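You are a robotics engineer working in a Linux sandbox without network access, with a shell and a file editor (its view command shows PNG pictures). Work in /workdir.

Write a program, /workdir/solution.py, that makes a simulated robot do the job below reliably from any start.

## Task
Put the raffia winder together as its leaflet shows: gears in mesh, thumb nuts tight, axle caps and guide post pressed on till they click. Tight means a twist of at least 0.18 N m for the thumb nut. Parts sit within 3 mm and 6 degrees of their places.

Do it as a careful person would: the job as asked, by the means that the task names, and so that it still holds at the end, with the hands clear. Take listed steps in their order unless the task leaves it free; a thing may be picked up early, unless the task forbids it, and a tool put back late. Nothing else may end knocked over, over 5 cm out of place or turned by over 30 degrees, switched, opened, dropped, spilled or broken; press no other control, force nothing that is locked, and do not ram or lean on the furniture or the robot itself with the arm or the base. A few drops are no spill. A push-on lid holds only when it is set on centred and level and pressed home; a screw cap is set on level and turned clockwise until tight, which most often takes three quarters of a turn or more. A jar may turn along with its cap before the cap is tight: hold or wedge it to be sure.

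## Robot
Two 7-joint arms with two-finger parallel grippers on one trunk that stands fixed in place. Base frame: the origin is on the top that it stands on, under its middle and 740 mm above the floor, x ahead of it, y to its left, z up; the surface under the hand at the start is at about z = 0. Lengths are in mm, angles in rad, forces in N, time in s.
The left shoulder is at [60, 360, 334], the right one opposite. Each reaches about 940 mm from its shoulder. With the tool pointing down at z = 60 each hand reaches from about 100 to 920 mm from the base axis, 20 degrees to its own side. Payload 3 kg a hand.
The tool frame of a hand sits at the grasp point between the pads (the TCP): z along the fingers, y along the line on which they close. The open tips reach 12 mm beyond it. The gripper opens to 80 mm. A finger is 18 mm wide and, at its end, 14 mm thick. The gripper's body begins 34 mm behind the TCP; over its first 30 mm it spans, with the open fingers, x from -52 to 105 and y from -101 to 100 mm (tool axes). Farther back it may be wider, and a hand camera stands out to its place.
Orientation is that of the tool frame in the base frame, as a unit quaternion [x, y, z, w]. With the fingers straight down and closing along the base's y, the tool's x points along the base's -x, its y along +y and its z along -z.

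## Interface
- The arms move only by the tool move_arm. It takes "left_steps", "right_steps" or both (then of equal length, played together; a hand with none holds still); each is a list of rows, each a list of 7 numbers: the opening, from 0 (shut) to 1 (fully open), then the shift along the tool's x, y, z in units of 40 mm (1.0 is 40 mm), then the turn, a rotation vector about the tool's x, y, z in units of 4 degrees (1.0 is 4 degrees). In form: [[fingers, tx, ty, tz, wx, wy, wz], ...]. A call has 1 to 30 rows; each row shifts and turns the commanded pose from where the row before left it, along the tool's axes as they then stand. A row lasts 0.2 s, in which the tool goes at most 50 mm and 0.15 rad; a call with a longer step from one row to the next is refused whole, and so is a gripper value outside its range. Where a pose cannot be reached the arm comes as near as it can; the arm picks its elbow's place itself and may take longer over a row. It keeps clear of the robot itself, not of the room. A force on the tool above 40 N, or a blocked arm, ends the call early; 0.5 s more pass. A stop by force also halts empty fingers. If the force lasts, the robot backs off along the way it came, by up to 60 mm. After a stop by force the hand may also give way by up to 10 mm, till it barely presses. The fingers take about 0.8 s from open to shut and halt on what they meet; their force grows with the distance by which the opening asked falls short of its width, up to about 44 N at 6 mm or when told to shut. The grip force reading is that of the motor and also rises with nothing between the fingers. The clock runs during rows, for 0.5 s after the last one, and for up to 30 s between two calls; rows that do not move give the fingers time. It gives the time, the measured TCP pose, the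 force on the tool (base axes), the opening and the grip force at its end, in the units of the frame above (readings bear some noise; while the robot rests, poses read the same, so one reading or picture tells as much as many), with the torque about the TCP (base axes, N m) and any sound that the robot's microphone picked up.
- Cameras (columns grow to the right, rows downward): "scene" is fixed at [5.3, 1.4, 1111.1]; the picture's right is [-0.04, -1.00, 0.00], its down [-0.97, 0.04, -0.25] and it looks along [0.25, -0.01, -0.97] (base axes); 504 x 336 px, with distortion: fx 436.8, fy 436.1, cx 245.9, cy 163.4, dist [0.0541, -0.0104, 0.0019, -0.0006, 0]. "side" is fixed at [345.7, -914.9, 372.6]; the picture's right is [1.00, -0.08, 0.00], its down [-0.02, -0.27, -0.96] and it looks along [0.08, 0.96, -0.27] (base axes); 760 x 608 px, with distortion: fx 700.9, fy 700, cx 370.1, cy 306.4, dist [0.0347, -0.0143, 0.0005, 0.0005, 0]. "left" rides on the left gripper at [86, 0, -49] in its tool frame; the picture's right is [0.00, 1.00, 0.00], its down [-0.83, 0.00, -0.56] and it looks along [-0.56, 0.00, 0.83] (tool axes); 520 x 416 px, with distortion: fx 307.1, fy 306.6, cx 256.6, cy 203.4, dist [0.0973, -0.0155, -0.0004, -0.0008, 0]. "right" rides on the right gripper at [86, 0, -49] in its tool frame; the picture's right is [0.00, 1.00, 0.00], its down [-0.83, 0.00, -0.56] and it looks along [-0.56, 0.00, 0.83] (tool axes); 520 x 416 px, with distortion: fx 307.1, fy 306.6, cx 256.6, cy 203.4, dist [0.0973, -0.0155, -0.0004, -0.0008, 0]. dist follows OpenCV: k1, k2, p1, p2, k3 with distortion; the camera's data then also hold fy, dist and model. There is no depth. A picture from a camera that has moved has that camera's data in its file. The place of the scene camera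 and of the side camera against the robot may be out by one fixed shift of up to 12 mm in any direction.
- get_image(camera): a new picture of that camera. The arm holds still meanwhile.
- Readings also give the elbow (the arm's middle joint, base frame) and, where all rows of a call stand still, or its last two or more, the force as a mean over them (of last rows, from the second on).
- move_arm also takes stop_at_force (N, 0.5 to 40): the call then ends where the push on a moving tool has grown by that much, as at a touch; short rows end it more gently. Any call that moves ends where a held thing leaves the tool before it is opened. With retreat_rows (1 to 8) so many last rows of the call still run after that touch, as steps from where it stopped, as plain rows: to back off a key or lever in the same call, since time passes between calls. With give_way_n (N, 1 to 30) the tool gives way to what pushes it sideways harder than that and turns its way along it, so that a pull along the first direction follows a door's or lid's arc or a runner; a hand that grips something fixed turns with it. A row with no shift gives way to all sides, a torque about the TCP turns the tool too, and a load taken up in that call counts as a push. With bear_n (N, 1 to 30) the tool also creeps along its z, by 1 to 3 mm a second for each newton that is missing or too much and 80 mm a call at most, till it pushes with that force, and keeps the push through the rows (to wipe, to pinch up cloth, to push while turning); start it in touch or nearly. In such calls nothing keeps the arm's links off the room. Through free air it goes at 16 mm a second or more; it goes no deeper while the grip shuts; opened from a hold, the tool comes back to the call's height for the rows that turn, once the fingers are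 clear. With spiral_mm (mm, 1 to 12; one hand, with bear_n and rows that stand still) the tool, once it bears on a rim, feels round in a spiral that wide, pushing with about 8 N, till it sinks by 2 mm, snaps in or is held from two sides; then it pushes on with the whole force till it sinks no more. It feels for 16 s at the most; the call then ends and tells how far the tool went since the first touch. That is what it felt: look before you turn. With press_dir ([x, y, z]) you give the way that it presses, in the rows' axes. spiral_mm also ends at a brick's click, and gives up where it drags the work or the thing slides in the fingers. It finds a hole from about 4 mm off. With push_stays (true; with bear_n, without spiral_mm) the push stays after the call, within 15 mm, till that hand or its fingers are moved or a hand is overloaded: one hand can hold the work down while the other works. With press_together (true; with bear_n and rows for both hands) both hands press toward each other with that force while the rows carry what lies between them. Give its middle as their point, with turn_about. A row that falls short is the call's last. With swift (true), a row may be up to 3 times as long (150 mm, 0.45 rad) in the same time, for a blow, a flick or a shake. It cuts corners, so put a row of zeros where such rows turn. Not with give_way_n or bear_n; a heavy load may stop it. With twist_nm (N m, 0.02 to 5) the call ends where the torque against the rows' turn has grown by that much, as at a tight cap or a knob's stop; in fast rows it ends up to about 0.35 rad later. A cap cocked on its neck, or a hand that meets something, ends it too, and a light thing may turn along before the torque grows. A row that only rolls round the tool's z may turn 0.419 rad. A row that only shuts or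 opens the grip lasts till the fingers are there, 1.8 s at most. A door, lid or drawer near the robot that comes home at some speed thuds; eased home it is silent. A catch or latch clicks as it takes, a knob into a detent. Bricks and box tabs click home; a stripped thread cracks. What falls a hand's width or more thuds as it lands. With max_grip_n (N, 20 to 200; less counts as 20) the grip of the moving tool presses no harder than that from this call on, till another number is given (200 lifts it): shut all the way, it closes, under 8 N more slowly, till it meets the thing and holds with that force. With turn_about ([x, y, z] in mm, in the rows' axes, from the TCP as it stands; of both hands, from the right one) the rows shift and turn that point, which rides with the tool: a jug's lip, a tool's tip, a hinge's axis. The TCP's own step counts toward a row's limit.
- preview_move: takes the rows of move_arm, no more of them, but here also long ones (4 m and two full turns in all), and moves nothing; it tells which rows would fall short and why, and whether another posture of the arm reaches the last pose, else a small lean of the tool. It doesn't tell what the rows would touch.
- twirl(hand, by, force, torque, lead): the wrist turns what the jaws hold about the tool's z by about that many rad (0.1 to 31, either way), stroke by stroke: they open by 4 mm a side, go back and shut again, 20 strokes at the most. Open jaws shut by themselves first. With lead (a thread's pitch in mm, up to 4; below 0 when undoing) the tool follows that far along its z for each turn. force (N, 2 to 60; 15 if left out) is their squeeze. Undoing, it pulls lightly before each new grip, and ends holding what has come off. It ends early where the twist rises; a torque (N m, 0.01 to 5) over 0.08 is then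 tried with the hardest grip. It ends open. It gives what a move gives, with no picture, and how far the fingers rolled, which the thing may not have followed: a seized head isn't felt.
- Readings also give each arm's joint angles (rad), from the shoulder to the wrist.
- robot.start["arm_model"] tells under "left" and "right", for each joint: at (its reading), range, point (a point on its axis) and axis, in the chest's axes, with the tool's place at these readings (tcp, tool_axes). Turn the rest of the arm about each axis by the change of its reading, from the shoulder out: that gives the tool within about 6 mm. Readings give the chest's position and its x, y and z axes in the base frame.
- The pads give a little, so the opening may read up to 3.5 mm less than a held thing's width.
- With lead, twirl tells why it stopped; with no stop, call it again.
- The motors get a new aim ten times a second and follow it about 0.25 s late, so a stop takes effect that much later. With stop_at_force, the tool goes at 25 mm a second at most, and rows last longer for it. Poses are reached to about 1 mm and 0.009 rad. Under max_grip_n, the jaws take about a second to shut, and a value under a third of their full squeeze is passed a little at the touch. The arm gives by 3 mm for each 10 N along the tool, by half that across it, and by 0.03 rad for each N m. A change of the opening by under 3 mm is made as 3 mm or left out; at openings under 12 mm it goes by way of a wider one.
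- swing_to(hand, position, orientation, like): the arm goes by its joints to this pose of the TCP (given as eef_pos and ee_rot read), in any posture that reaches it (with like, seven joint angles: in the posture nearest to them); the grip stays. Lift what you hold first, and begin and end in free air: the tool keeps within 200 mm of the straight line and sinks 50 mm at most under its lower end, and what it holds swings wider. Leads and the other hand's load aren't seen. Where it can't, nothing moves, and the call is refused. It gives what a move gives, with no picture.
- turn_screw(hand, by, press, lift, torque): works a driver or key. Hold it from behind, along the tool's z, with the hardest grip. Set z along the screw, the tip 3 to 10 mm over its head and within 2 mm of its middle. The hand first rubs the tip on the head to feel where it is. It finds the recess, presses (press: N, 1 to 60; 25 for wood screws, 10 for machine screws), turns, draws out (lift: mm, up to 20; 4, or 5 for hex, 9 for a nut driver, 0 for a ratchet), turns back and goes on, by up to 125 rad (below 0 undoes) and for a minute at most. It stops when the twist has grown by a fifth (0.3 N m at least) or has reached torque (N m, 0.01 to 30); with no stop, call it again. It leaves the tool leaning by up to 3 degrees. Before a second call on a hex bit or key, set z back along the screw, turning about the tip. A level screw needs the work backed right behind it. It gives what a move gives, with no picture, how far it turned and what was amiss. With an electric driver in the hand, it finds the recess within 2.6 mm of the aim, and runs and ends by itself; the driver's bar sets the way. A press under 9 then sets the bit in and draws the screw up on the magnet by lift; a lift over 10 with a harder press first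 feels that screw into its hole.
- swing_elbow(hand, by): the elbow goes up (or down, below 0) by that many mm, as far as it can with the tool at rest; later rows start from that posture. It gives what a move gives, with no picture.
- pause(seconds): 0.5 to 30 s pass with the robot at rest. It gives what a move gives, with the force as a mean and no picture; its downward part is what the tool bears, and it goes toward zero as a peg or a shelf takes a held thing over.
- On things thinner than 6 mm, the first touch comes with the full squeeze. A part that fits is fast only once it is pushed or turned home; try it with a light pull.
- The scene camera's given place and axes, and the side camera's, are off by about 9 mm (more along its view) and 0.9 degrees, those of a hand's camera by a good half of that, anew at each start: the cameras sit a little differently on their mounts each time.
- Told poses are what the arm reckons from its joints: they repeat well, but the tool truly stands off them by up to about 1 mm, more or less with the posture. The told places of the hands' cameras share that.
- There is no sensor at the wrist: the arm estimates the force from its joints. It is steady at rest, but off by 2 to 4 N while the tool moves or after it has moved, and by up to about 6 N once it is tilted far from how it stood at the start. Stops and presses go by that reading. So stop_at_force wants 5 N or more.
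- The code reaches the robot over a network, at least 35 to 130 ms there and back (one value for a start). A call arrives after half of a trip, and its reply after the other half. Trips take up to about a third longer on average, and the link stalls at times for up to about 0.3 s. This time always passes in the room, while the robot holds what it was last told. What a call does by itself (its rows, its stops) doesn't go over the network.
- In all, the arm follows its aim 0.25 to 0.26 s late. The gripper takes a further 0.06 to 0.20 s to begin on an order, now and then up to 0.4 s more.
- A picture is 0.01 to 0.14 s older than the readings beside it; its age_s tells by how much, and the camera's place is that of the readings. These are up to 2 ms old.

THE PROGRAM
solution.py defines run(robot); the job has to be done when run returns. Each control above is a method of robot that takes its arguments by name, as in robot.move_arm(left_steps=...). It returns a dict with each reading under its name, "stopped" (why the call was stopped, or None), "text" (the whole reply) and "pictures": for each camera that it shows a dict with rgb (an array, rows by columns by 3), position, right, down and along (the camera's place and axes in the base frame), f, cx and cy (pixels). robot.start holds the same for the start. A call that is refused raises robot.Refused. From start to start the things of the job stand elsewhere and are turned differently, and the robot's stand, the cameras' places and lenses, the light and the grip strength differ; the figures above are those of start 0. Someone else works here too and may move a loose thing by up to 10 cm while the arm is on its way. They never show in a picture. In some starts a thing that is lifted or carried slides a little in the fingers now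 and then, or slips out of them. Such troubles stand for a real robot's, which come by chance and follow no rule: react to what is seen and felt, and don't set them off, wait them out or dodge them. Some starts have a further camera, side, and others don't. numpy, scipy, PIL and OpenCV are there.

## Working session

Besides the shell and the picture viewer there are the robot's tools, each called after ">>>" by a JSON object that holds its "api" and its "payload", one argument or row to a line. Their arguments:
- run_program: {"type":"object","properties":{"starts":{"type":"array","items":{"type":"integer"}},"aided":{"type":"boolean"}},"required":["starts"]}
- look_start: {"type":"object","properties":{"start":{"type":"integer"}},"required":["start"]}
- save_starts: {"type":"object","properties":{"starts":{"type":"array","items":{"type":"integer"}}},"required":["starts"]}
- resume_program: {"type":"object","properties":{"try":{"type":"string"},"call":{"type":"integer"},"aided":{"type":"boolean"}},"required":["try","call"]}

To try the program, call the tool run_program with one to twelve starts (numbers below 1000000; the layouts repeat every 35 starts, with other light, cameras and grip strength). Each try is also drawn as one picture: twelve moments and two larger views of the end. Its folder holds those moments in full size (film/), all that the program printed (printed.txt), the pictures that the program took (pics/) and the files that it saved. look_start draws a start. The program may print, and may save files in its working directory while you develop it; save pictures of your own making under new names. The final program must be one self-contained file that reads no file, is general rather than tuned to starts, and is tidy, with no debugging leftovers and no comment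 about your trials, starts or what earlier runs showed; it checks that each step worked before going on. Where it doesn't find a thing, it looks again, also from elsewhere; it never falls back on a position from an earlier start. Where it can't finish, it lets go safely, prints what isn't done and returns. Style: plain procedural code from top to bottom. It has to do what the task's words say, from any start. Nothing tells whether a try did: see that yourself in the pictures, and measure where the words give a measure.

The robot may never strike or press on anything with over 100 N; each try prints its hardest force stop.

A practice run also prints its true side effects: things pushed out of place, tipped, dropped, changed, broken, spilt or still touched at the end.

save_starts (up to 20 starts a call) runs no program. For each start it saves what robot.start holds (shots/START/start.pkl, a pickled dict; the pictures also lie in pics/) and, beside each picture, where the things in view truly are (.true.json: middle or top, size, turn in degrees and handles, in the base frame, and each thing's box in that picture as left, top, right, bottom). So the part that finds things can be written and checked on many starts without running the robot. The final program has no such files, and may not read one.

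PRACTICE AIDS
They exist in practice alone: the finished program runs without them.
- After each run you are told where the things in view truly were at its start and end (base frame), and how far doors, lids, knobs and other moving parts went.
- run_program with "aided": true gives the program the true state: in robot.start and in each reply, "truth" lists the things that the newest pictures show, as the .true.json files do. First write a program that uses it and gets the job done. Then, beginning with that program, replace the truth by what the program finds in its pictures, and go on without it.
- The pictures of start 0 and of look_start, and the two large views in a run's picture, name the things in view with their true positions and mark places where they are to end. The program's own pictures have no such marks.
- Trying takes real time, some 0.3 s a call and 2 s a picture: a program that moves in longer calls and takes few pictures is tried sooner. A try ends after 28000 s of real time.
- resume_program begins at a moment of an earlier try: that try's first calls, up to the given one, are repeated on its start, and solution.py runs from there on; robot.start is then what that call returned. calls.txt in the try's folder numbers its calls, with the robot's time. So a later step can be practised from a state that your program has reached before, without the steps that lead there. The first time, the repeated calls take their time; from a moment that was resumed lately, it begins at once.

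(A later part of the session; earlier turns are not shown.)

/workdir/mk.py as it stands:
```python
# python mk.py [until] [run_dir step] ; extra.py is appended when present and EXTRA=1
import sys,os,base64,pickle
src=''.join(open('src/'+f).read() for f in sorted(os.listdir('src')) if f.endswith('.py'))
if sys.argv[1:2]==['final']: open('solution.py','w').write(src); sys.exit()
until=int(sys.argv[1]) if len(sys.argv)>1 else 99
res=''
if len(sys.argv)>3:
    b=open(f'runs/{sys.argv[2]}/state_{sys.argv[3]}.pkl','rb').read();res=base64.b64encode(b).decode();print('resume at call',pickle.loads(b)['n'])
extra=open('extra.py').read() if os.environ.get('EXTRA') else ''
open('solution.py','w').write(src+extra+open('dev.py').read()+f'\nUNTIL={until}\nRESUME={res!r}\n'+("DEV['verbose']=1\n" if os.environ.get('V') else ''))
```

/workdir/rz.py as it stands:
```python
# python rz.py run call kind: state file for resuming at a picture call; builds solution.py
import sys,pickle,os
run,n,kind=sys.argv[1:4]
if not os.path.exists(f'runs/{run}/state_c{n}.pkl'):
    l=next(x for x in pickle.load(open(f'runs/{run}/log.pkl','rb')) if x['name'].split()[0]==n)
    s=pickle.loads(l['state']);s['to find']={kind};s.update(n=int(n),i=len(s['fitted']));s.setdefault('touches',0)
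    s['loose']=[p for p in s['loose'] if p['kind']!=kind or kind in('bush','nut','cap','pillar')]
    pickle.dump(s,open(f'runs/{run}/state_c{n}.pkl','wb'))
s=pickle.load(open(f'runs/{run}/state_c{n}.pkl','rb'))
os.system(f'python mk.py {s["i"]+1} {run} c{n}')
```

>>> {"api": "resume_program", "payload": {
  "try": "052_start219",
  "call": 495,
  "aided": true
}}

```text
start 219: the program ran to its end; ended at 1100 s after 34 calls; force stops 2, the hardest at 40 N; side effects: none; picture: runs/056_start219/film.png
truly, at the start (base frame, mm): brass bush middle [252.0, 170.0, 5.0], turned -52.0 degrees; brass bush middle [317.0, -26.0, 5.0], turned 106.0 degrees; brass bush middle [303.0, -111.0, 5.0], turned -122.0 degrees; large gear middle [398.0, -470.0, 20.0], turned 113.0 degrees; small gear middle [165.0, -229.0, 20.0], turned 65.0 degrees; middle gear middle [281.0, 67.0, 9.0], turned 94.0 degrees; pillar middle [172.0, 56.0, 14.0], turned -76.0 degrees; pillar middle [206.0, 180.0, 14.0], turned 152.0 degrees; gear guard middle [500.0, -35.0, 15.0], turned -90.0 degrees; hand wheel middle [485.0, -263.0, 20.0], turned -167.0 degrees; reel middle [527.0, 378.0, 27.0], turned 94.0 degrees; card core middle [131.0, 168.0, 24.0], turned -27.0 degrees; top flange middle [400.0, 351.0, 9.0], turned -12.0 degrees; small raffia spool middle [533.0, 228.0, 25.0], turned -62.0 degrees; thumb nut middle [267.0, -53.0, 7.0], turned 30.0 degrees; thumb nut middle [528.0, -402.0, 7.0], turned 167.0 degrees
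truly, at the end (base frame, mm): brass bush middle [385.0, -76.0, 23.0], turned -82.0 degrees; brass bush middle [385.0, -130.0, 23.0], turned -145.0 degrees; brass bush middle [385.0, -37.0, 23.0], turned -159.0 degrees; large gear middle [385.0, -130.0, 48.0], turned -175.0 degrees; small gear middle [385.0, -37.0, 48.0], turned 98.0 degrees; middle gear middle [385.0, -76.0, 37.0], turned 61.0 degrees; pillar middle [385.0, 18.0, 32.0], turned -76.0 degrees; pillar middle [385.0, -193.0, 32.0], turned 77.0 degrees; gear guard middle [385.0, -88.0, 49.0], turned -90.0 degrees; hand wheel middle [385.0, -129.0, 74.0], turned -85.0 degrees; reel middle [385.0, -37.0, 80.0], turned 97.0 degrees; card core middle [385.0, -36.0, 83.0], turned 3.0 degrees; top flange middle [385.0, -37.0, 115.0], turned -76.0 degrees; small raffia spool middle [385.0, 114.0, 43.0], turned -40.0 degrees; thumb nut middle [385.0, 17.0, 59.0], turned 105.0 degrees; thumb nut middle [385.0, -193.0, 59.0], turned -18.0 degrees
The winder is put together.
```

```bash
cd /workdir; export OMP_NUM_THREADS=1 OPENBLAS_NUM_THREADS=1 PYTHONPATH=.:$PYTHONPATH; cut -c1-240 runs/056_start219/dev.txt; python rz.py 052_start211 488 guard
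```

```text
[495] ===== 18 post t 1045.4
[495] search ['post'] []
[504] find post 3 [101.1 181.8  47.5] [  0.5 -11.   45.4] 0.5 14 
[504] found [([485.0, 158.0, 2.0], 14, 1.0, '')]
[510] pick post [484.3 159.3   5.4] l480 y-60 t-15 ro0 score 1 True LEAN 12 w 20.6 
[513] grip 0.35 moved [-0.5  0.3  0.9] [ 0.  -0.1  0. ] 
[513] over l441 y-107 t-27 ro0 seat [385.5  64.    3.9] shift [ 0.8  0.7 -0.1]
[516] lowered True 3.1 off [-0.6 -0.3]
[517]   move_ l [390.7  66.3  89.1] F [-0.6  1.6 -2. ] Mz -0.23 w 20.7 | row 8 (left hand): the force on the tool changed by as much as was asked; the comman | heard: snap
[520] ELBOW left [-0.3  0.2  0.9  2.5  0.3  0.8 -2.3] [200.8, 339.0, 628.2]
[521] on pin [0.6 0.2 0.7] yaw -59.7 match 0.47 
[521] on pin [ 0.4  0.2 18. ] yaw -59.7 match 0.25 
[521] confirm True seat yaw -59.7
[525]   swing l [468.3 217.  329.5] F [ 1.  -0.1  0.1] Mz -0.15 w 30.7 |  | left hand out of reach, approached as far as the arm can: row 1
[529] end t 1099.9 cpu 3
resume at call 488
```

>>> {"api": "resume_program", "payload": {
  "try": "052_start211",
  "call": 488,
  "aided": true
}}

```text
start 211: the program ran to its end; ended at 1490 s after 42 calls; force stops 0; side effects: none; picture: runs/057_start211/film.png
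truly, at the start (base frame, mm): brass bush middle [261.0, -119.0, 5.0], turned -112.0 degrees; brass bush middle [261.0, 213.0, 5.0], turned -61.0 degrees; brass bush middle [450.0, -330.0, 5.0], turned 127.0 degrees; large gear middle [475.0, -460.0, 20.0], turned -127.0 degrees; small gear middle [134.0, -229.0, 20.0], turned 159.0 degrees; middle gear middle [220.0, -238.0, 9.0], turned 74.0 degrees; pillar middle [527.0, 101.0, 14.0], turned 176.0 degrees; pillar middle [465.0, 129.0, 14.0], turned -36.0 degrees; gear guard middle [450.0, -135.0, 15.0], turned -90.0 degrees; hand wheel middle [268.0, -392.0, 20.0], turned 138.0 degrees; reel middle [489.0, 217.0, 27.0], turned -169.0 degrees; card core middle [156.0, -142.0, 24.0], turned 25.0 degrees; top flange middle [224.0, 74.0, 9.0], turned 28.0 degrees; small raffia spool middle [328.0, 287.0, 25.0], turned 4.0 degrees; thumb nut middle [204.0, -79.0, 7.0], turned -71.0 degrees; thumb nut middle [460.0, -566.0, 7.0], turned -39.0 degrees
truly, at the end (base frame, mm): brass bush middle [335.0, -176.0, 23.0], turned 9.0 degrees; brass bush middle [335.0, -230.0, 23.0], turned -20.0 degrees; brass bush middle [335.0, -137.0, 23.0], turned 140.0 degrees; large gear middle [335.0, -230.0, 48.0], turned -89.0 degrees; small gear middle [335.0, -137.0, 48.0], turned -90.0 degrees; middle gear middle [335.0, -176.0, 37.0], turned 67.0 degrees; pillar middle [335.0, -82.0, 32.0], turned 163.0 degrees; pillar middle [335.0, -293.0, 32.0], turned -53.0 degrees; gear guard middle [336.0, -187.0, 49.0], turned -90.0 degrees; hand wheel middle [239.0, -498.0, 20.0], turned 90.0 degrees; reel middle [489.0, 217.0, 27.0], turned -169.0 degrees; card core middle [156.0, -142.0, 24.0], turned 25.0 degrees; top flange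 middle [224.0, 74.0, 9.0], turned 28.0 degrees; small raffia spool middle [328.0, 287.0, 25.0], turned 4.0 degrees; thumb nut middle [204.0, -79.0, 7.0], turned -71.0 degrees; thumb nut middle [460.0, -566.0, 7.0], turned -39.0 degrees
```

```bash
cd /workdir; export OMP_NUM_THREADS=1 OPENBLAS_NUM_THREADS=1 PYTHONPATH=.:$PYTHONPATH; cut -c1-200 runs/057_start211/dev.txt; python mk.py; rm -f runs/048*/log.pkl; df -h /workdir | tail -1
```

```text
[488] ===== 8 guard t 1351.8
[488] search ['guard'] []
[497] find guard 3 [ 65.6 -23.3   2.5] [  0.1 120.    0. ] 0.72 0 err [ 1.  -0.1 -0.5] tilt 0 yawerr -0.0
[497] found [([401.0, -158.0, -0.0], 0, 1.0, 'err [ 1.  -0.1 -0.5] tilt 0 yawerr -0.0')]
[503] shove True guard
[503] search ['guard'] []
[510] ELBOW right [-0.6 -0.5  0.9  2.9  0.6  0.7  1.1] [15.0, -254.1, 639.1]
[511]   swing r [ 389.2 -290.3  167.3] F [-0.9 -0.9 -0.5] Mz -0.04 w 80.0 |  | right hand out of reach, approached as far as the arm can: row 1
[515] find guard 3 [  66.6 -201.1    2.5] [ -0.8 120.    0. ] 0.78 0 err [ 0.5  0.1 -0.5] tilt 0 yawerr 0.4
[515] found [([402.0, -336.0, -0.0], 0, 1.0, 'err [ 0.5  0.1 -0.5] tilt 0 yawerr 0.4')]
[521] pick guard [ 402.6 -336.     0.4] r343 y89 t0 ro0 score 1 True w 43.3 err [ 0.6  0.  -0.1] tilt 0 yawerr 0.4
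[524] grip 0.65 moved [-0.2 -0.   0.3] [-0.  -0.  -0.4] err [ 0.8 -0.8 -0.1] tilt 0 yawerr -0.2
[524] over r318 y61 t-0 ro-0 seat [ 335.5 -188.    46. ] shift [0. 0. 0.]
[527] lowered True 46.7 off [0.2 0.6]
[530] on pin [0.7 0.2 1.9] yaw 0.0 match 0.94 err [ 0.2 -0.8  1.4] tilt 0 yawerr 0.0
[530] on pin [ 0.7 -0.   3.7] yaw 0.0 match 0.89 err [ 0.2 -1.   3.2] tilt 0 yawerr 0.0
[530] confirm True seat yaw 0.2
[530] ===== 9 nut t 1489.4
[530] end t 1489.4 cpu 69
/dev/vda        252G  5.1G   77G   7% /
```

>>> {"api": "run_program", "payload": {
  "starts": [217,220,221,222,223,224,225,226,227,228,229,230],
  "aided": true
}}

```text
start 217: the program ran to its end; ended at 2135 s after 911 calls; force stops 0; side effects: none; picture: runs/058_start217/film.png
truly, at the start (base frame, mm): brass bush middle [346.0, 1.0, 5.0], turned 156.0 degrees; brass bush middle [229.0, 172.0, 5.0], turned 10.0 degrees; brass bush middle [174.0, 70.0, 5.0], turned -129.0 degrees; large gear middle [10.0, -177.0, 20.0], turned 65.0 degrees; small gear middle [242.0, -160.0, 20.0], turned 85.0 degrees; middle gear middle [85.0, 143.0, 9.0], turned -31.0 degrees; pillar middle [467.0, 254.0, 14.0], turned -80.0 degrees; pillar middle [384.0, 30.0, 14.0], turned -170.0 degrees; gear guard middle [400.0, -25.0, 15.0], turned -135.0 degrees; hand wheel middle [100.0, -68.0, 20.0], turned -55.0 degrees; reel middle [656.0, 239.0, 27.0], turned -140.0 degrees; card core middle [417.0, 439.0, 24.0], turned -30.0 degrees; top flange middle [308.0, 286.0, 9.0], turned 118.0 degrees; small raffia spool middle [534.0, 443.0, 25.0], turned -50.0 degrees; thumb nut middle [-62.0, -55.0, 7.0], turned 138.0 degrees; thumb nut middle [146.0, -222.0, 7.0], turned 100.0 degrees
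truly, at the end (base frame, mm): brass bush middle [251.0, -11.0, 23.0], turned 120.0 degrees; large gear middle [251.0, -11.0, 48.0], turned 30.0 degrees; small gear middle [317.0, 55.0, 48.0], turned 22.0 degrees; middle gear middle [289.0, 27.0, 37.0], turned -29.0 degrees; pillar middle [355.0, 93.0, 32.0], turned -79.0 degrees; pillar middle [207.0, -55.0, 32.0], turned 130.0 degrees; gear guard middle [281.0, 20.0, 49.0], turned -135.0 degrees; hand wheel middle [251.0, -11.0, 74.0], turned -150.0 degrees; reel middle [317.0, 56.0, 80.0], turned -160.0 degrees; card core middle [317.0, 56.0, 83.0], turned -60.0 degrees; top flange middle [317.0, 55.0, 115.0], turned 74.0 degrees; small raffia spool middle [423.0, 161.0, 43.0], turned -50.0 degrees; thumb nut middle [206.0, -55.0, 59.0], turned -45.0 degrees; thumb nut middle [355.0, 93.0, 59.0], turned -150.0 degrees; axle cap middle [251.0, -11.0, 80.0], turned 95.0 degrees; axle cap middle [317.0, 55.0, 136.0], turned 151.0 degrees
The bush has slipped from the fingers.
The nut has slipped from the fingers.
The cap has slipped from the fingers.
The cap has slipped from the fingers.
The winder is put together.

start 220: the program ran to its end; ended at 1186 s after 603 calls; force stops 1, the hardest at 40 N; side effects: none; picture: runs/058_start220/film.png
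truly, at the start (base frame, mm): brass bush middle [207.0, -79.0, 5.0], turned 73.0 degrees; brass bush middle [187.0, 26.0, 5.0], turned 106.0 degrees; brass bush middle [251.0, -175.0, 5.0], turned 124.0 degrees; large gear middle [100.0, -232.0, 20.0], turned -66.0 degrees; small gear middle [249.0, 224.0, 20.0], turned -82.0 degrees; middle gear middle [415.0, -522.0, 9.0], turned -172.0 degrees; pillar middle [454.0, 148.0, 14.0], turned -67.0 degrees; pillar middle [87.0, -58.0, 14.0], turned 21.0 degrees; gear guard middle [450.0, -85.0, 15.0], turned -90.0 degrees; hand wheel middle [432.0, -310.0, 20.0], turned 100.0 degrees; reel middle [141.0, 231.0, 27.0], turned -120.0 degrees; card core middle [138.0, 79.0, 24.0], turned 103.0 degrees; top flange middle [332.0, 154.0, 9.0], turned 134.0 degrees; small raffia spool middle [400.0, 257.0, 25.0], turned -94.0 degrees; thumb nut middle [357.0, -389.0, 7.0], turned -11.0 degrees; thumb nut middle [303.0, -406.0, 7.0], turned -170.0 degrees
truly, at the end (base frame, mm): brass bush middle [335.0, -87.0, 23.0], turned 85.0 degrees; brass bush middle [335.0, -126.0, 23.0], turned 86.0 degrees; brass bush middle [335.0, -180.0, 23.0], turned 79.0 degrees; large gear middle [335.0, -180.0, 48.0], turned -6.0 degrees; small gear middle [335.0, -87.0, 48.0], turned -109.0 degrees; middle gear middle [335.0, -126.0, 37.0], turned 145.0 degrees; pillar middle [336.0, -33.0, 32.0], turned -111.0 degrees; pillar middle [335.0, -243.0, 32.0], turned 81.0 degrees; gear guard middle [335.0, -139.0, 49.0], turned -90.0 degrees; hand wheel middle [336.0, -179.0, 74.0], turned -96.0 degrees; reel middle [335.0, -87.0, 80.0], turned -107.0 degrees; card core middle [335.0, -87.0, 83.0], turned 149.0 degrees; top flange middle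 [335.0, -87.0, 115.0], turned 143.0 degrees; small raffia spool middle [334.0, 62.0, 43.0], turned 161.0 degrees; thumb nut middle [335.0, -243.0, 59.0], turned 56.0 degrees; thumb nut middle [335.0, -33.0, 59.0], turned -43.0 degrees
The nut has slipped from the fingers.
The wheel has slipped from the fingers.
The winder is put together.

start 221: the program ran to its end; ended at 983 s after 523 calls; force stops 0; side effects: none; picture: runs/058_start221/film.png
truly, at the start (base frame, mm): brass bush middle [339.0, 275.0, 5.0], turned -151.0 degrees; brass bush middle [316.0, 140.0, 5.0], turned 86.0 degrees; brass bush middle [449.0, -37.0, 5.0], turned -128.0 degrees; large gear middle [156.0, -230.0, 20.0], turned -35.0 degrees; small gear middle [222.0, -48.0, 20.0], turned 140.0 degrees; middle gear middle [261.0, -214.0, 9.0], turned 44.0 degrees; pillar middle [301.0, 11.0, 14.0], turned -36.0 degrees; pillar middle [279.0, -101.0, 14.0], turned 149.0 degrees; gear guard middle [500.0, -85.0, 15.0], turned -90.0 degrees; hand wheel middle [435.0, -361.0, 20.0], turned 100.0 degrees; reel middle [332.0, 204.0, 27.0], turned 33.0 degrees; card core middle [109.0, -44.0, 24.0], turned -97.0 degrees; top flange middle [515.0, 248.0, 9.0], turned -26.0 degrees; small raffia spool middle [341.0, 353.0, 25.0], turned 167.0 degrees; thumb nut middle [538.0, -502.0, 7.0], turned -121.0 degrees; thumb nut middle [501.0, -453.0, 7.0], turned -111.0 degrees
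truly, at the end (base frame, mm): brass bush middle [385.0, -126.0, 23.0], turned -150.0 degrees; brass bush middle [385.0, -87.0, 23.0], turned 100.0 degrees; brass bush middle [385.0, -180.0, 23.0], turned -84.0 degrees; large gear middle [385.0, -180.0, 48.0], turned -4.0 degrees; small gear middle [385.0, -87.0, 48.0], turned 80.0 degrees; middle gear middle [385.0, -126.0, 37.0], turned -38.0 degrees; pillar middle [385.0, -33.0, 32.0], turned -7.0 degrees; pillar middle [385.0, -243.0, 32.0], turned -144.0 degrees; gear guard middle [385.0, -138.0, 49.0], turned -90.0 degrees; hand wheel middle [386.0, -180.0, 74.0], turned -95.0 degrees; reel middle [385.0, -87.0, 80.0], turned 77.0 degrees; card core middle [385.0, -87.0, 83.0], turned -67.0 degrees; top flange middle [385.0, -87.0, 115.0], turned -85.0 degrees; small raffia spool middle [385.0, 63.0, 43.0], turned 137.0 degrees; thumb nut middle [385.0, -33.0, 59.0], turned -18.0 degrees; thumb nut middle [385.0, -243.0, 59.0], turned -43.0 degrees
The winder is put together.

start 222: the program ran to its end; ended at 1201 s after 619 calls; force stops 2, the hardest at 40 N; side effects: none; picture: runs/058_start222/film.png
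truly, at the start (base frame, mm): brass bush middle [254.0, -150.0, 5.0], turned 4.0 degrees; brass bush middle [389.0, 271.0, 5.0], turned 133.0 degrees; brass bush middle [288.0, 189.0, 5.0], turned -17.0 degrees; large gear middle [92.0, -146.0, 20.0], turned -159.0 degrees; small gear middle [274.0, 25.0, 20.0], turned 12.0 degrees; middle gear middle [192.0, -173.0, 9.0], turned -96.0 degrees; pillar middle [670.0, 259.0, 14.0], turned -32.0 degrees; pillar middle [227.0, 170.0, 14.0], turned 2.0 degrees; gear guard middle [500.0, 15.0, 15.0], turned -90.0 degrees; hand wheel middle [356.0, -238.0, 20.0], turned -79.0 degrees; reel middle [206.0, 112.0, 27.0], turned 91.0 degrees; card core middle [176.0, 257.0, 24.0], turned -145.0 degrees; top flange middle [318.0, 359.0, 9.0], turned -78.0 degrees; small raffia spool middle [472.0, 340.0, 25.0], turned 1.0 degrees; thumb nut middle [310.0, -319.0, 7.0], turned 71.0 degrees; thumb nut middle [307.0, -428.0, 7.0], turned 136.0 degrees
truly, at the end (base frame, mm): brass bush middle [385.0, -80.0, 23.0], turned 97.0 degrees; brass bush middle [385.0, 13.0, 23.0], turned 177.0 degrees; brass bush middle [385.0, -26.0, 23.0], turned -62.0 degrees; large gear middle [385.0, -80.0, 48.0], turned 86.0 degrees; small gear middle [385.0, 13.0, 48.0], turned -101.0 degrees; middle gear middle [385.0, -26.0, 37.0], turned -85.0 degrees; pillar middle [385.0, 67.0, 32.0], turned 36.0 degrees; gear guard middle [385.0, -39.0, 49.0], turned -90.0 degrees; hand wheel middle [385.0, -80.0, 74.0], turned -94.0 degrees; reel middle [385.0, 13.0, 80.0], turned 77.0 degrees; card core middle [384.0, 13.0, 83.0], turned -143.0 degrees; top flange middle [385.0, 13.0, 115.0], turned -123.0 degrees; small raffia spool middle [385.0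, 163.0, 43.0], turned -29.0 degrees; thumb nut middle [385.0, -143.0, 59.0], turned 99.0 degrees; thumb nut middle [385.0, 67.0, 59.0], turned -125.0 degrees; axle cap middle [385.0, -80.0, 80.0], turned -48.0 degrees
The winder is put together.

start 223: the program ran to its end; ended at 1167 s after 610 calls; force stops 0; side effects: none; picture: runs/058_start223/film.png
truly, at the start (base frame, mm): brass bush middle [431.0, 205.0, 5.0], turned 163.0 degrees; brass bush middle [212.0, 217.0, 5.0], turned 160.0 degrees; brass bush middle [486.0, -216.0, 5.0], turned 1.0 degrees; large gear middle [182.0, -304.0, 20.0], turned 19.0 degrees; small gear middle [166.0, 48.0, 20.0], turned -157.0 degrees; middle gear middle [241.0, -124.0, 9.0], turned -85.0 degrees; pillar middle [514.0, 111.0, 14.0], turned 115.0 degrees; pillar middle [309.0, -127.0, 14.0], turned -77.0 degrees; gear guard middle [500.0, -35.0, 15.0], turned -90.0 degrees; hand wheel middle [399.0, -321.0, 20.0], turned 143.0 degrees; reel middle [322.0, 214.0, 27.0], turned 43.0 degrees; card core middle [371.0, 355.0, 24.0], turned -61.0 degrees; top flange middle [261.0, 344.0, 9.0], turned 82.0 degrees; small raffia spool middle [606.0, 256.0, 25.0], turned 55.0 degrees; thumb nut middle [329.0, -470.0, 7.0], turned -138.0 degrees; thumb nut middle [319.0, -65.0, 7.0], turned 110.0 degrees
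truly, at the end (base frame, mm): brass bush middle [385.0, -76.0, 23.0], turned 97.0 degrees; brass bush middle [385.0, -130.0, 23.0], turned 172.0 degrees; brass bush middle [385.0, -37.0, 23.0], turned 20.0 degrees; large gear middle [385.0, -130.0, 48.0], turned 95.0 degrees; small gear middle [385.0, -37.0, 48.0], turned -80.0 degrees; middle gear middle [385.0, -76.0, 37.0], turned -142.0 degrees; pillar middle [385.0, -193.0, 32.0], turned 175.0 degrees; pillar middle [385.0, 17.0, 32.0], turned -8.0 degrees; gear guard middle [386.0, -89.0, 49.0], turned -90.0 degrees; hand wheel middle [385.0, -130.0, 74.0], turned -84.0 degrees; reel middle [385.0, -37.0, 80.0], turned 101.0 degrees; card core middle [385.0, -36.0, 83.0], turned -91.0 degrees; top flange middle [385.0, -37.0, 115.0], turned 37.0 degrees; small raffia spool middle [386.0, 113.0, 43.0], turned 85.0 degrees; thumb nut middle [385.0, 17.0, 59.0], turned -34.0 degrees; thumb nut middle [385.0, -193.0, 59.0], turned -107.0 degrees
The winder is put together.

start 224: the program ran to its end; ended at 1145 s after 594 calls; force stops 0; side effects: none; picture: runs/058_start224/film.png
truly, at the start (base frame, mm): brass bush middle [177.0, -173.0, 5.0], turned -158.0 degrees; brass bush middle [306.0, 34.0, 5.0], turned -61.0 degrees; brass bush middle [304.0, 144.0, 5.0], turned -95.0 degrees; large gear middle [82.0, -231.0, 20.0], turned -132.0 degrees; small gear middle [267.0, 238.0, 20.0], turned -159.0 degrees; middle gear middle [275.0, -81.0, 9.0], turned -167.0 degrees; pillar middle [303.0, -10.0, 14.0], turned 148.0 degrees; pillar middle [492.0, 350.0, 14.0], turned 20.0 degrees; gear guard middle [500.0, 65.0, 15.0], turned -90.0 degrees; hand wheel middle [507.0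, -300.0, 20.0], turned 62.0 degrees; reel middle [226.0, 470.0, 27.0], turned -148.0 degrees; card core middle [333.0, 368.0, 24.0], turned 124.0 degrees; top flange middle [410.0, 446.0, 9.0], turned -157.0 degrees; small raffia spool middle [411.0, 300.0, 25.0], turned 96.0 degrees; thumb nut middle [298.0, -264.0, 7.0], turned 138.0 degrees; thumb nut middle [262.0, 128.0, 7.0], turned 172.0 degrees
truly, at the end (base frame, mm): brass bush middle [385.0, 24.0, 23.0], turned -58.0 degrees; brass bush middle [385.0, 63.0, 23.0], turned -126.0 degrees; large gear middle [385.0, -30.0, 48.0], turned -94.0 degrees; small gear middle [385.0, 63.0, 48.0], turned -101.0 degrees; middle gear middle [385.0, 24.0, 37.0], turned 163.0 degrees; pillar middle [385.0, 117.0, 32.0], turned 176.0 degrees; pillar middle [385.0, -93.0, 32.0], turned -87.0 degrees; gear guard middle [386.0, 12.0, 49.0], turned -90.0 degrees; hand wheel middle [385.0, -29.0, 74.0], turned -94.0 degrees; reel middle [385.0, 63.0, 80.0], turned 167.0 degrees; card core middle [384.0, 63.0, 83.0], turned 80.0 degrees; top flange middle [385.0, 63.0, 115.0], turned 128.0 degrees; small raffia spool middle [386.0, 213.0, 43.0], turned 51.0 degrees; thumb nut middle [385.0, 117.0, 59.0], turned -120.0 degrees; thumb nut middle [385.0, -93.0, 59.0], turned -126.0 degrees; axle cap middle [385.0, -30.0, 80.0], turned -87.0 degrees
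The winder is put together.

start 225: the program ran to its end; ended at 1072 s after 547 calls; force stops 1, the hardest at 40 N; side effects: none; picture: runs/058_start225/film.png
truly, at the start (base frame, mm): brass bush middle [306.0, -290.0, 5.0], turned -25.0 degrees; brass bush middle [265.0, -16.0, 5.0], turned -1.0 degrees; brass bush middle [458.0, -328.0, 5.0], turned -173.0 degrees; large gear middle [172.0, -15.0, 20.0], turned 72.0 degrees; small gear middle [216.0, -267.0, 20.0], turned -100.0 degrees; middle gear middle [262.0, -78.0, 9.0], turned -86.0 degrees; pillar middle [140.0, -164.0, 14.0], turned -170.0 degrees; pillar middle [345.0, 91.0, 14.0], turned -32.0 degrees; gear guard middle [500.0, -135.0, 15.0], turned -90.0 degrees; hand wheel middle [92.0, -498.0, 20.0], turned 97.0 degrees; reel middle [268.0, 47.0, 27.0], turned 63.0 degrees; card core middle [140.0, 143.0, 24.0], turned 136.0 degrees; top flange middle [257.0, 159.0, 9.0], turned 160.0 degrees; small raffia spool middle [482.0, 227.0, 25.0], turned -108.0 degrees; thumb nut middle [348.0, -582.0, 7.0], turned -94.0 degrees; thumb nut middle [317.0, -390.0, 7.0], turned 109.0 degrees
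truly, at the end (base frame, mm): brass bush middle [385.0, -230.0, 23.0], turned 22.0 degrees; brass bush middle [385.0, -176.0, 23.0], turned 5.0 degrees; brass bush middle [385.0, -137.0, 23.0], turned -142.0 degrees; large gear middle [385.0, -230.0, 48.0], turned 93.0 degrees; small gear middle [385.0, -137.0, 48.0], turned -86.0 degrees; middle gear middle [385.0, -176.0, 37.0], turned 109.0 degrees; pillar middle [385.0, -293.0, 32.0], turned 68.0 degrees; pillar middle [385.0, -82.0, 32.0], turned -32.0 degrees; gear guard middle [385.0, -187.0, 49.0], turned -90.0 degrees; hand wheel middle [386.0, -229.0, 74.0], turned -86.0 degrees; reel middle [385.0, -136.0, 80.0], turned 93.0 degrees; card core middle [385.0, -137.0, 83.0], turned 91.0 degrees; top flange middle [385.0, -137.0, 115.0], turned 115.0 degrees; small raffia spool middle [384.0, 13.0, 43.0], turned 147.0 degrees; thumb nut middle [385.0, -293.0, 59.0], turned -13.0 degrees; thumb nut middle [385.0, -83.0, 59.0], turned 136.0 degrees
The winder is put together.

start 226: the program ran to its end; ended at 1103 s after 582 calls; force stops 0; side effects: none; picture: runs/058_start226/film.png
truly, at the start (base frame, mm): brass bush middle [319.0, 256.0, 5.0], turned -87.0 degrees; brass bush middle [285.0, 65.0, 5.0], turned 46.0 degrees; brass bush middle [292.0, -59.0, 5.0], turned 8.0 degrees; large gear middle [418.0, -400.0, 20.0], turned -65.0 degrees; small gear middle [177.0, -65.0, 20.0], turned -171.0 degrees; middle gear middle [106.0, -160.0, 9.0], turned 35.0 degrees; pillar middle [347.0, 297.0, 14.0], turned -7.0 degrees; pillar middle [331.0, -254.0, 14.0], turned 75.0 degrees; gear guard middle [500.0, -35.0, 15.0], turned -90.0 degrees; hand wheel middle [470.0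, -268.0, 20.0], turned -61.0 degrees; reel middle [128.0, 228.0, 27.0], turned -87.0 degrees; card core middle [482.0, 255.0, 24.0], turned -143.0 degrees; top flange middle [231.0, 144.0, 9.0], turned 61.0 degrees; small raffia spool middle [508.0, 330.0, 25.0], turned 152.0 degrees; thumb nut middle [179.0, -128.0, 7.0], turned 85.0 degrees; thumb nut middle [221.0, -301.0, 7.0], turned -75.0 degrees
truly, at the end (base frame, mm): brass bush middle [385.0, -130.0, 23.0], turned -121.0 degrees; brass bush middle [385.0, -37.0, 23.0], turned 18.0 degrees; brass bush middle [385.0, -76.0, 23.0], turned 66.0 degrees; large gear middle [385.0, -130.0, 48.0], turned -6.0 degrees; small gear middle [385.0, -37.0, 48.0], turned 76.0 degrees; middle gear middle [385.0, -76.0, 37.0], turned -16.0 degrees; pillar middle [385.0, -193.0, 32.0], turned 53.0 degrees; pillar middle [385.0, 17.0, 32.0], turned 104.0 degrees; gear guard middle [385.0, -87.0, 49.0], turned -90.0 degrees; hand wheel middle [385.0, -130.0, 74.0], turned -96.0 degrees; reel middle [385.0, -37.0, 80.0], turned -15.0 degrees; card core middle [385.0, -36.0, 83.0], turned -113.0 degrees; top flange middle [385.0, -37.0, 115.0], turned 62.0 degrees; small raffia spool middle [384.0, 113.0, 43.0], turned 121.0 degrees; thumb nut middle [385.0, -193.0, 59.0], turned 106.0 degrees; thumb nut middle [385.0, 17.0, 59.0], turned 24.0 degrees
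The winder is put together.

start 227: the program ran to its end; ended at 1070 s after 560 calls; force stops 0; side effects: none; picture: runs/058_start227/film.png
truly, at the start (base frame, mm): brass bush middle [325.0, 208.0, 5.0], turned 152.0 degrees; brass bush middle [461.0, -83.0, 5.0], turned 39.0 degrees; brass bush middle [280.0, 91.0, 5.0], turned -174.0 degrees; large gear middle [284.0, -248.0, 20.0], turned 85.0 degrees; small gear middle [238.0, -376.0, 20.0], turned 86.0 degrees; middle gear middle [277.0, 31.0, 9.0], turned -86.0 degrees; pillar middle [116.0, 208.0, 14.0], turned -135.0 degrees; pillar middle [194.0, -20.0, 14.0], turned 135.0 degrees; gear guard middle [500.0, -35.0, 15.0], turned -90.0 degrees; hand wheel middle [348.0, -459.0, 20.0], turned -88.0 degrees; reel middle [223.0, 186.0, 27.0], turned 16.0 degrees; card core middle [255.0, -105.0, 24.0], turned -50.0 degrees; top flange middle [344.0, 357.0, 9.0], turned 162.0 degrees; small raffia spool middle [608.0, 230.0, 25.0], turned 112.0 degrees; thumb nut middle [280.0, -168.0, 7.0], turned 145.0 degrees; thumb nut middle [474.0, -188.0, 7.0], turned 114.0 degrees
truly, at the end (base frame, mm): brass bush middle [385.0, -37.0, 23.0], turned 136.0 degrees; brass bush middle [385.0, -130.0, 23.0], turned 85.0 degrees; brass bush middle [385.0, -76.0, 23.0], turned -128.0 degrees; large gear middle [385.0, -130.0, 48.0], turned 3.0 degrees; small gear middle [385.0, -37.0, 48.0], turned 91.0 degrees; middle gear middle [385.0, -76.0, 37.0], turned -115.0 degrees; pillar middle [385.0, -193.0, 32.0], turned -164.0 degrees; pillar middle [385.0, 17.0, 32.0], turned 118.0 degrees; gear guard middle [385.0, -88.0, 49.0], turned -90.0 degrees; hand wheel middle [385.0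, -130.0, 74.0], turned -86.0 degrees; reel middle [385.0, -37.0, 80.0], turned 0.0 degrees; card core middle [385.0, -37.0, 83.0], turned -20.0 degrees; top flange middle [385.0, -37.0, 115.0], turned 111.0 degrees; small raffia spool middle [386.0, 114.0, 43.0], turned 52.0 degrees; thumb nut middle [385.0, 17.0, 59.0], turned -161.0 degrees; thumb nut middle [385.0, -193.0, 59.0], turned 16.0 degrees
The winder is put together.

start 228: the program ran to its end; ended at 1102 s after 562 calls; force stops 0; side effects: none; picture: runs/058_start228/film.png
truly, at the start (base frame, mm): brass bush middle [331.0, 169.0, 5.0], turned 61.0 degrees; brass bush middle [377.0, -257.0, 5.0], turned -140.0 degrees; brass bush middle [364.0, -339.0, 5.0], turned 83.0 degrees; large gear middle [385.0, -416.0, 20.0], turned 106.0 degrees; small gear middle [280.0, -101.0, 20.0], turned 164.0 degrees; middle gear middle [185.0, -39.0, 9.0], turned 89.0 degrees; pillar middle [245.0, 157.0, 14.0], turned 70.0 degrees; pillar middle [445.0, -49.0, 14.0], turned -148.0 degrees; gear guard middle [500.0, -35.0, 15.0], turned -90.0 degrees; hand wheel middle [545.0, -305.0, 20.0], turned -60.0 degrees; reel middle [163.0, 255.0, 27.0], turned -6.0 degrees; card core middle [297.0, 80.0, 24.0], turned 172.0 degrees; top flange middle [305.0, 307.0, 9.0], turned 168.0 degrees; small raffia spool middle [436.0, 270.0, 25.0], turned 151.0 degrees; thumb nut middle [231.0, -326.0, 7.0], turned 59.0 degrees; thumb nut middle [298.0, -207.0, 7.0], turned -150.0 degrees
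truly, at the end (base frame, mm): brass bush middle [385.0, -76.0, 23.0], turned -81.0 degrees; brass bush middle [385.0, -130.0, 23.0], turned 96.0 degrees; large gear middle [385.0, -130.0, 48.0], turned 179.0 degrees; small gear middle [385.0, -37.0, 48.0], turned -98.0 degrees; middle gear middle [385.0, -76.0, 37.0], turned 47.0 degrees; pillar middle [385.0, 17.0, 32.0], turned 70.0 degrees; pillar middle [385.0, -193.0, 32.0], turned -102.0 degrees; gear guard middle [386.0, -87.0, 49.0], turned -90.0 degrees; hand wheel middle [386.0, -129.0, 74.0], turned -91.0 degrees; reel middle [385.0, -37.0, 80.0], turned -9.0 degrees; card core middle [386.0, -37.0, 83.0], turned 128.0 degrees; top flange middle [385.0, -37.0, 115.0], turned 138.0 degrees; small raffia spool middle [385.0, 113.0, 43.0], turned 136.0 degrees; thumb nut middle [385.0, 17.0, 59.0], turned 161.0 degrees; thumb nut middle [385.0, -193.0, 59.0], turned 141.0 degrees; axle cap middle [385.0, -130.0, 80.0], turned 97.0 degrees
The winder is put together.

start 229: the program ran to its end; ended at 1112 s after 583 calls; force stops 0; side effects: none; picture: runs/058_start229/film.png
truly, at the start (base frame, mm): brass bush middle [331.0, 383.0, 5.0], turned 44.0 degrees; brass bush middle [476.0, -274.0, 5.0], turned 162.0 degrees; brass bush middle [338.0, -397.0, 5.0], turned -135.0 degrees; large gear middle [177.0, -492.0, 20.0], turned 104.0 degrees; small gear middle [448.0, -222.0, 20.0], turned -106.0 degrees; middle gear middle [165.0, -200.0, 9.0], turned 15.0 degrees; pillar middle [297.0, 57.0, 14.0], turned -132.0 degrees; pillar middle [140.0, 38.0, 14.0], turned -88.0 degrees; gear guard middle [500.0, -85.0, 15.0], turned -90.0 degrees; hand wheel middle [477.0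, -419.0, 20.0], turned 54.0 degrees; reel middle [281.0, -126.0, 27.0], turned 149.0 degrees; card core middle [462.0, 218.0, 24.0], turned 51.0 degrees; top flange middle [172.0, 197.0, 9.0], turned -157.0 degrees; small raffia spool middle [366.0, 274.0, 25.0], turned -16.0 degrees; thumb nut middle [282.0, 7.0, 7.0], turned 81.0 degrees; thumb nut middle [369.0, -538.0, 7.0], turned 121.0 degrees
truly, at the end (base frame, mm): brass bush middle [385.0, -126.0, 23.0], turned 6.0 degrees; brass bush middle [385.0, -180.0, 23.0], turned -128.0 degrees; brass bush middle [385.0, -87.0, 23.0], turned -91.0 degrees; large gear middle [385.0, -180.0, 48.0], turned -168.0 degrees; small gear middle [385.0, -87.0, 48.0], turned -106.0 degrees; middle gear middle [385.0, -126.0, 37.0], turned 32.0 degrees; pillar middle [385.0, -33.0, 32.0], turned -117.0 degrees; pillar middle [385.0, -243.0, 32.0], turned -177.0 degrees; gear guard middle [385.0, -138.0, 49.0], turned -90.0 degrees; hand wheel middle [385.0, -180.0, 74.0], turned -77.0 degrees; reel middle [385.0, -87.0, 80.0], turned 164.0 degrees; card core middle [385.0, -86.0, 83.0], turned 37.0 degrees; top flange middle [385.0, -87.0, 115.0], turned -157.0 degrees; small raffia spool middle [386.0, 63.0, 43.0], turned -121.0 degrees; thumb nut middle [385.0, -33.0, 59.0], turned 153.0 degrees; thumb nut middle [385.0, -243.0, 59.0], turned -166.0 degrees
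The winder is put together.

start 230: the program ran to its end; ended at 1008 s after 511 calls; force stops 0; side effects: none; picture: runs/058_start230/film.png
truly, at the start (base frame, mm): brass bush middle [308.0, -88.0, 5.0], turned -85.0 degrees; brass bush middle [360.0, -310.0, 5.0], turned 5.0 degrees; brass bush middle [238.0, -107.0, 5.0], turned 166.0 degrees; large gear middle [158.0, -55.0, 20.0], turned 81.0 degrees; small gear middle [247.0, -339.0, 20.0], turned 3.0 degrees; middle gear middle [460.0, -283.0, 9.0], turned -29.0 degrees; pillar middle [290.0, 165.0, 14.0], turned 92.0 degrees; pillar middle [186.0, 62.0, 14.0], turned 35.0 degrees; gear guard middle [500.0, -35.0, 15.0], turned -90.0 degrees; hand wheel middle [376.0, -479.0, 20.0], turned -58.0 degrees; reel middle [156.0, 264.0, 27.0], turned -113.0 degrees; card core middle [295.0, 72.0, 24.0], turned 124.0 degrees; top flange middle [185.0, 133.0, 9.0], turned 60.0 degrees; small raffia spool middle [363.0, 243.0, 25.0], turned -173.0 degrees; thumb nut middle [448.0, 36.0, 7.0], turned -172.0 degrees; thumb nut middle [388.0, -365.0, 7.0], turned 6.0 degrees
truly, at the end (base frame, mm): brass bush middle [385.0, -76.0, 23.0], turned -104.0 degrees; brass bush middle [385.0, -130.0, 23.0], turned 22.0 degrees; brass bush middle [385.0, -37.0, 23.0], turned -179.0 degrees; large gear middle [385.0, -130.0, 48.0], turned 1.0 degrees; small gear middle [385.0, -37.0, 48.0], turned 88.0 degrees; middle gear middle [385.0, -76.0, 37.0], turned -90.0 degrees; pillar middle [385.0, -193.0, 32.0], turned 92.0 degrees; pillar middle [385.0, 17.0, 32.0], turned 35.0 degrees; gear guard middle [385.0, -88.0, 49.0], turned -90.0 degrees; hand wheel middle [385.0, -130.0,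 74.0], turned -89.0 degrees; reel middle [385.0, -37.0, 80.0], turned -92.0 degrees; card core middle [384.0, -37.0, 83.0], turned 94.0 degrees; top flange middle [385.0, -37.0, 115.0], turned 29.0 degrees; small raffia spool middle [386.0, 112.0, 43.0], turned 82.0 degrees; thumb nut middle [385.0, 17.0, 59.0], turned 90.0 degrees; thumb nut middle [385.0, -193.0, 59.0], turned 72.0 degrees
The winder is put together.
```

```bash
cd /workdir && export OMP_NUM_THREADS=1 OPENBLAS_NUM_THREADS=1 PYTHONPATH=.:$PYTHONPATH && ls && ls runs | tail -8 && wc -l src/* && cat mk.py && cat nm.py
```

```text
__pycache__
ba0.py
ba1.py
bak_047
bak_048
bak_052
cams.pkl
cmp.py
dev.py
ds.pkl
ds1.py
ds2.py
ds3.py
ds4.py
ds5.py
ds6.py
ds7.py
ds8.py
ds9.py
ds_39.pkl
ds_64.pkl
ed.py
ev9.py
evf.py
ex.py
ex2.py
exp.py
extra.py
extra_drop.py
extra_drop2.py
extra_drop3.py
extra_lay.py
extra_long.py
extra_post.py
extra_post2.py
extra_post3.py
fall
fing.pkl
fing.py
fing2.py
fix24.pkl
fv.py
gg.py
hard.py
kin.py
leaflets.pkl
lf.py
lib0.py
mech.py
mk.py
mk.sh
mont.py
nm.py
obs.py
pd.py
pd2.py
pd3.py
pics
pm.py
pr.sh
q.py
q2.py
reach.py
rs.py
runs
rz.py
sh.py
shots
sim.py
solution.py
src
st.py
st0.py
st2.py
start0
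t.py
t1.py
t2.py
tv.py
v
v1.py
v2.py
v3.py
v4.py
v5.py
vis0.py
vis1.py
058_start223
058_start224
058_start225
058_start226
058_start227
058_start228
058_start229
058_start230
   365 src/a_head.py
   251 src/b_vision.py
   308 src/c_detect.py
   315 src/d_motion.py
   159 src/e_map.py
   446 src/f_parts.py
   310 src/g_steps.py
  2154 total
# python mk.py [until] [run_dir step] ; extra.py is appended when present and EXTRA=1
import sys,os,base64,pickle
src=''.join(open('src/'+f).read() for f in sorted(os.listdir('src')) if f.endswith('.py'))
if sys.argv[1:2]==['final']: open('solution.py','w').write(src); sys.exit()
until=int(sys.argv[1]) if len(sys.argv)>1 else 99
res=''
if len(sys.argv)>3:
    b=open(f'runs/{sys.argv[2]}/state_{sys.argv[3]}.pkl','rb').read();res=base64.b64encode(b).decode();print('resume at call',pickle.loads(b)['n'])
extra=open('extra.py').read() if os.environ.get('EXTRA') else ''
open('solution.py','w').write(src+extra+open('dev.py').read()+f'\nUNTIL={until}\nRESUME={res!r}\n'+("DEV['verbose']=1\n" if os.environ.get('V') else ''))
import sys,glob,re,collections
for d in sorted(sum((glob.glob(f'runs/{a}_start*') for a in sys.argv[1:]),[])):
    ev=[];step=''
    for l in open(d+'/dev.txt'):
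        m=re.match(r'\[(\d+)\] +(.*)',l); 
        if not m: continue
        n,t=m.groups()
        if t.startswith('====='): step=' '.join(t.split()[2:-2]); continue
        e=None
        if t.startswith('pick') and ' False' in t: e='pickF'
        elif t.startswith('lowered False'): e='lowF'
        elif t.startswith('confirm False'): e='confF'
        elif 'NONE' in t: e='overNONE'
        elif t.startswith('search') and step: e='search'
        elif t.startswith('shove'): e='shove'
        elif t.startswith('set down False'): e='downF'
        elif 'left the tool' in t: e='slip'
        elif t.startswith('caught True') or t.startswith('stuck True'): e=t.split()[0]
        elif 'leant' in t or 'blocked' in t or 'touch' in t.split('|')[-1] and 'first touch' not in t: e='LEAN'
        elif t.startswith('grip') and float(t.split()[1])<0.3: e='grip'+t.split()[1]
        elif t.startswith('PREVIEW'): e='prev'
        if e: ev.append((step,e,n))
    out=[];
    for s,g in __import__('itertools').groupby(ev,key=lambda x:x[0]):
        g=list(g); c=collections.Counter(x[1] for x in g); out.append(f'{s or "survey"}@{g[0][2]}:'+','.join(k+(f'x{v}' if v>1 else '') for k,v in c.items()))
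    print(d[5:],' | '.join(out))
```

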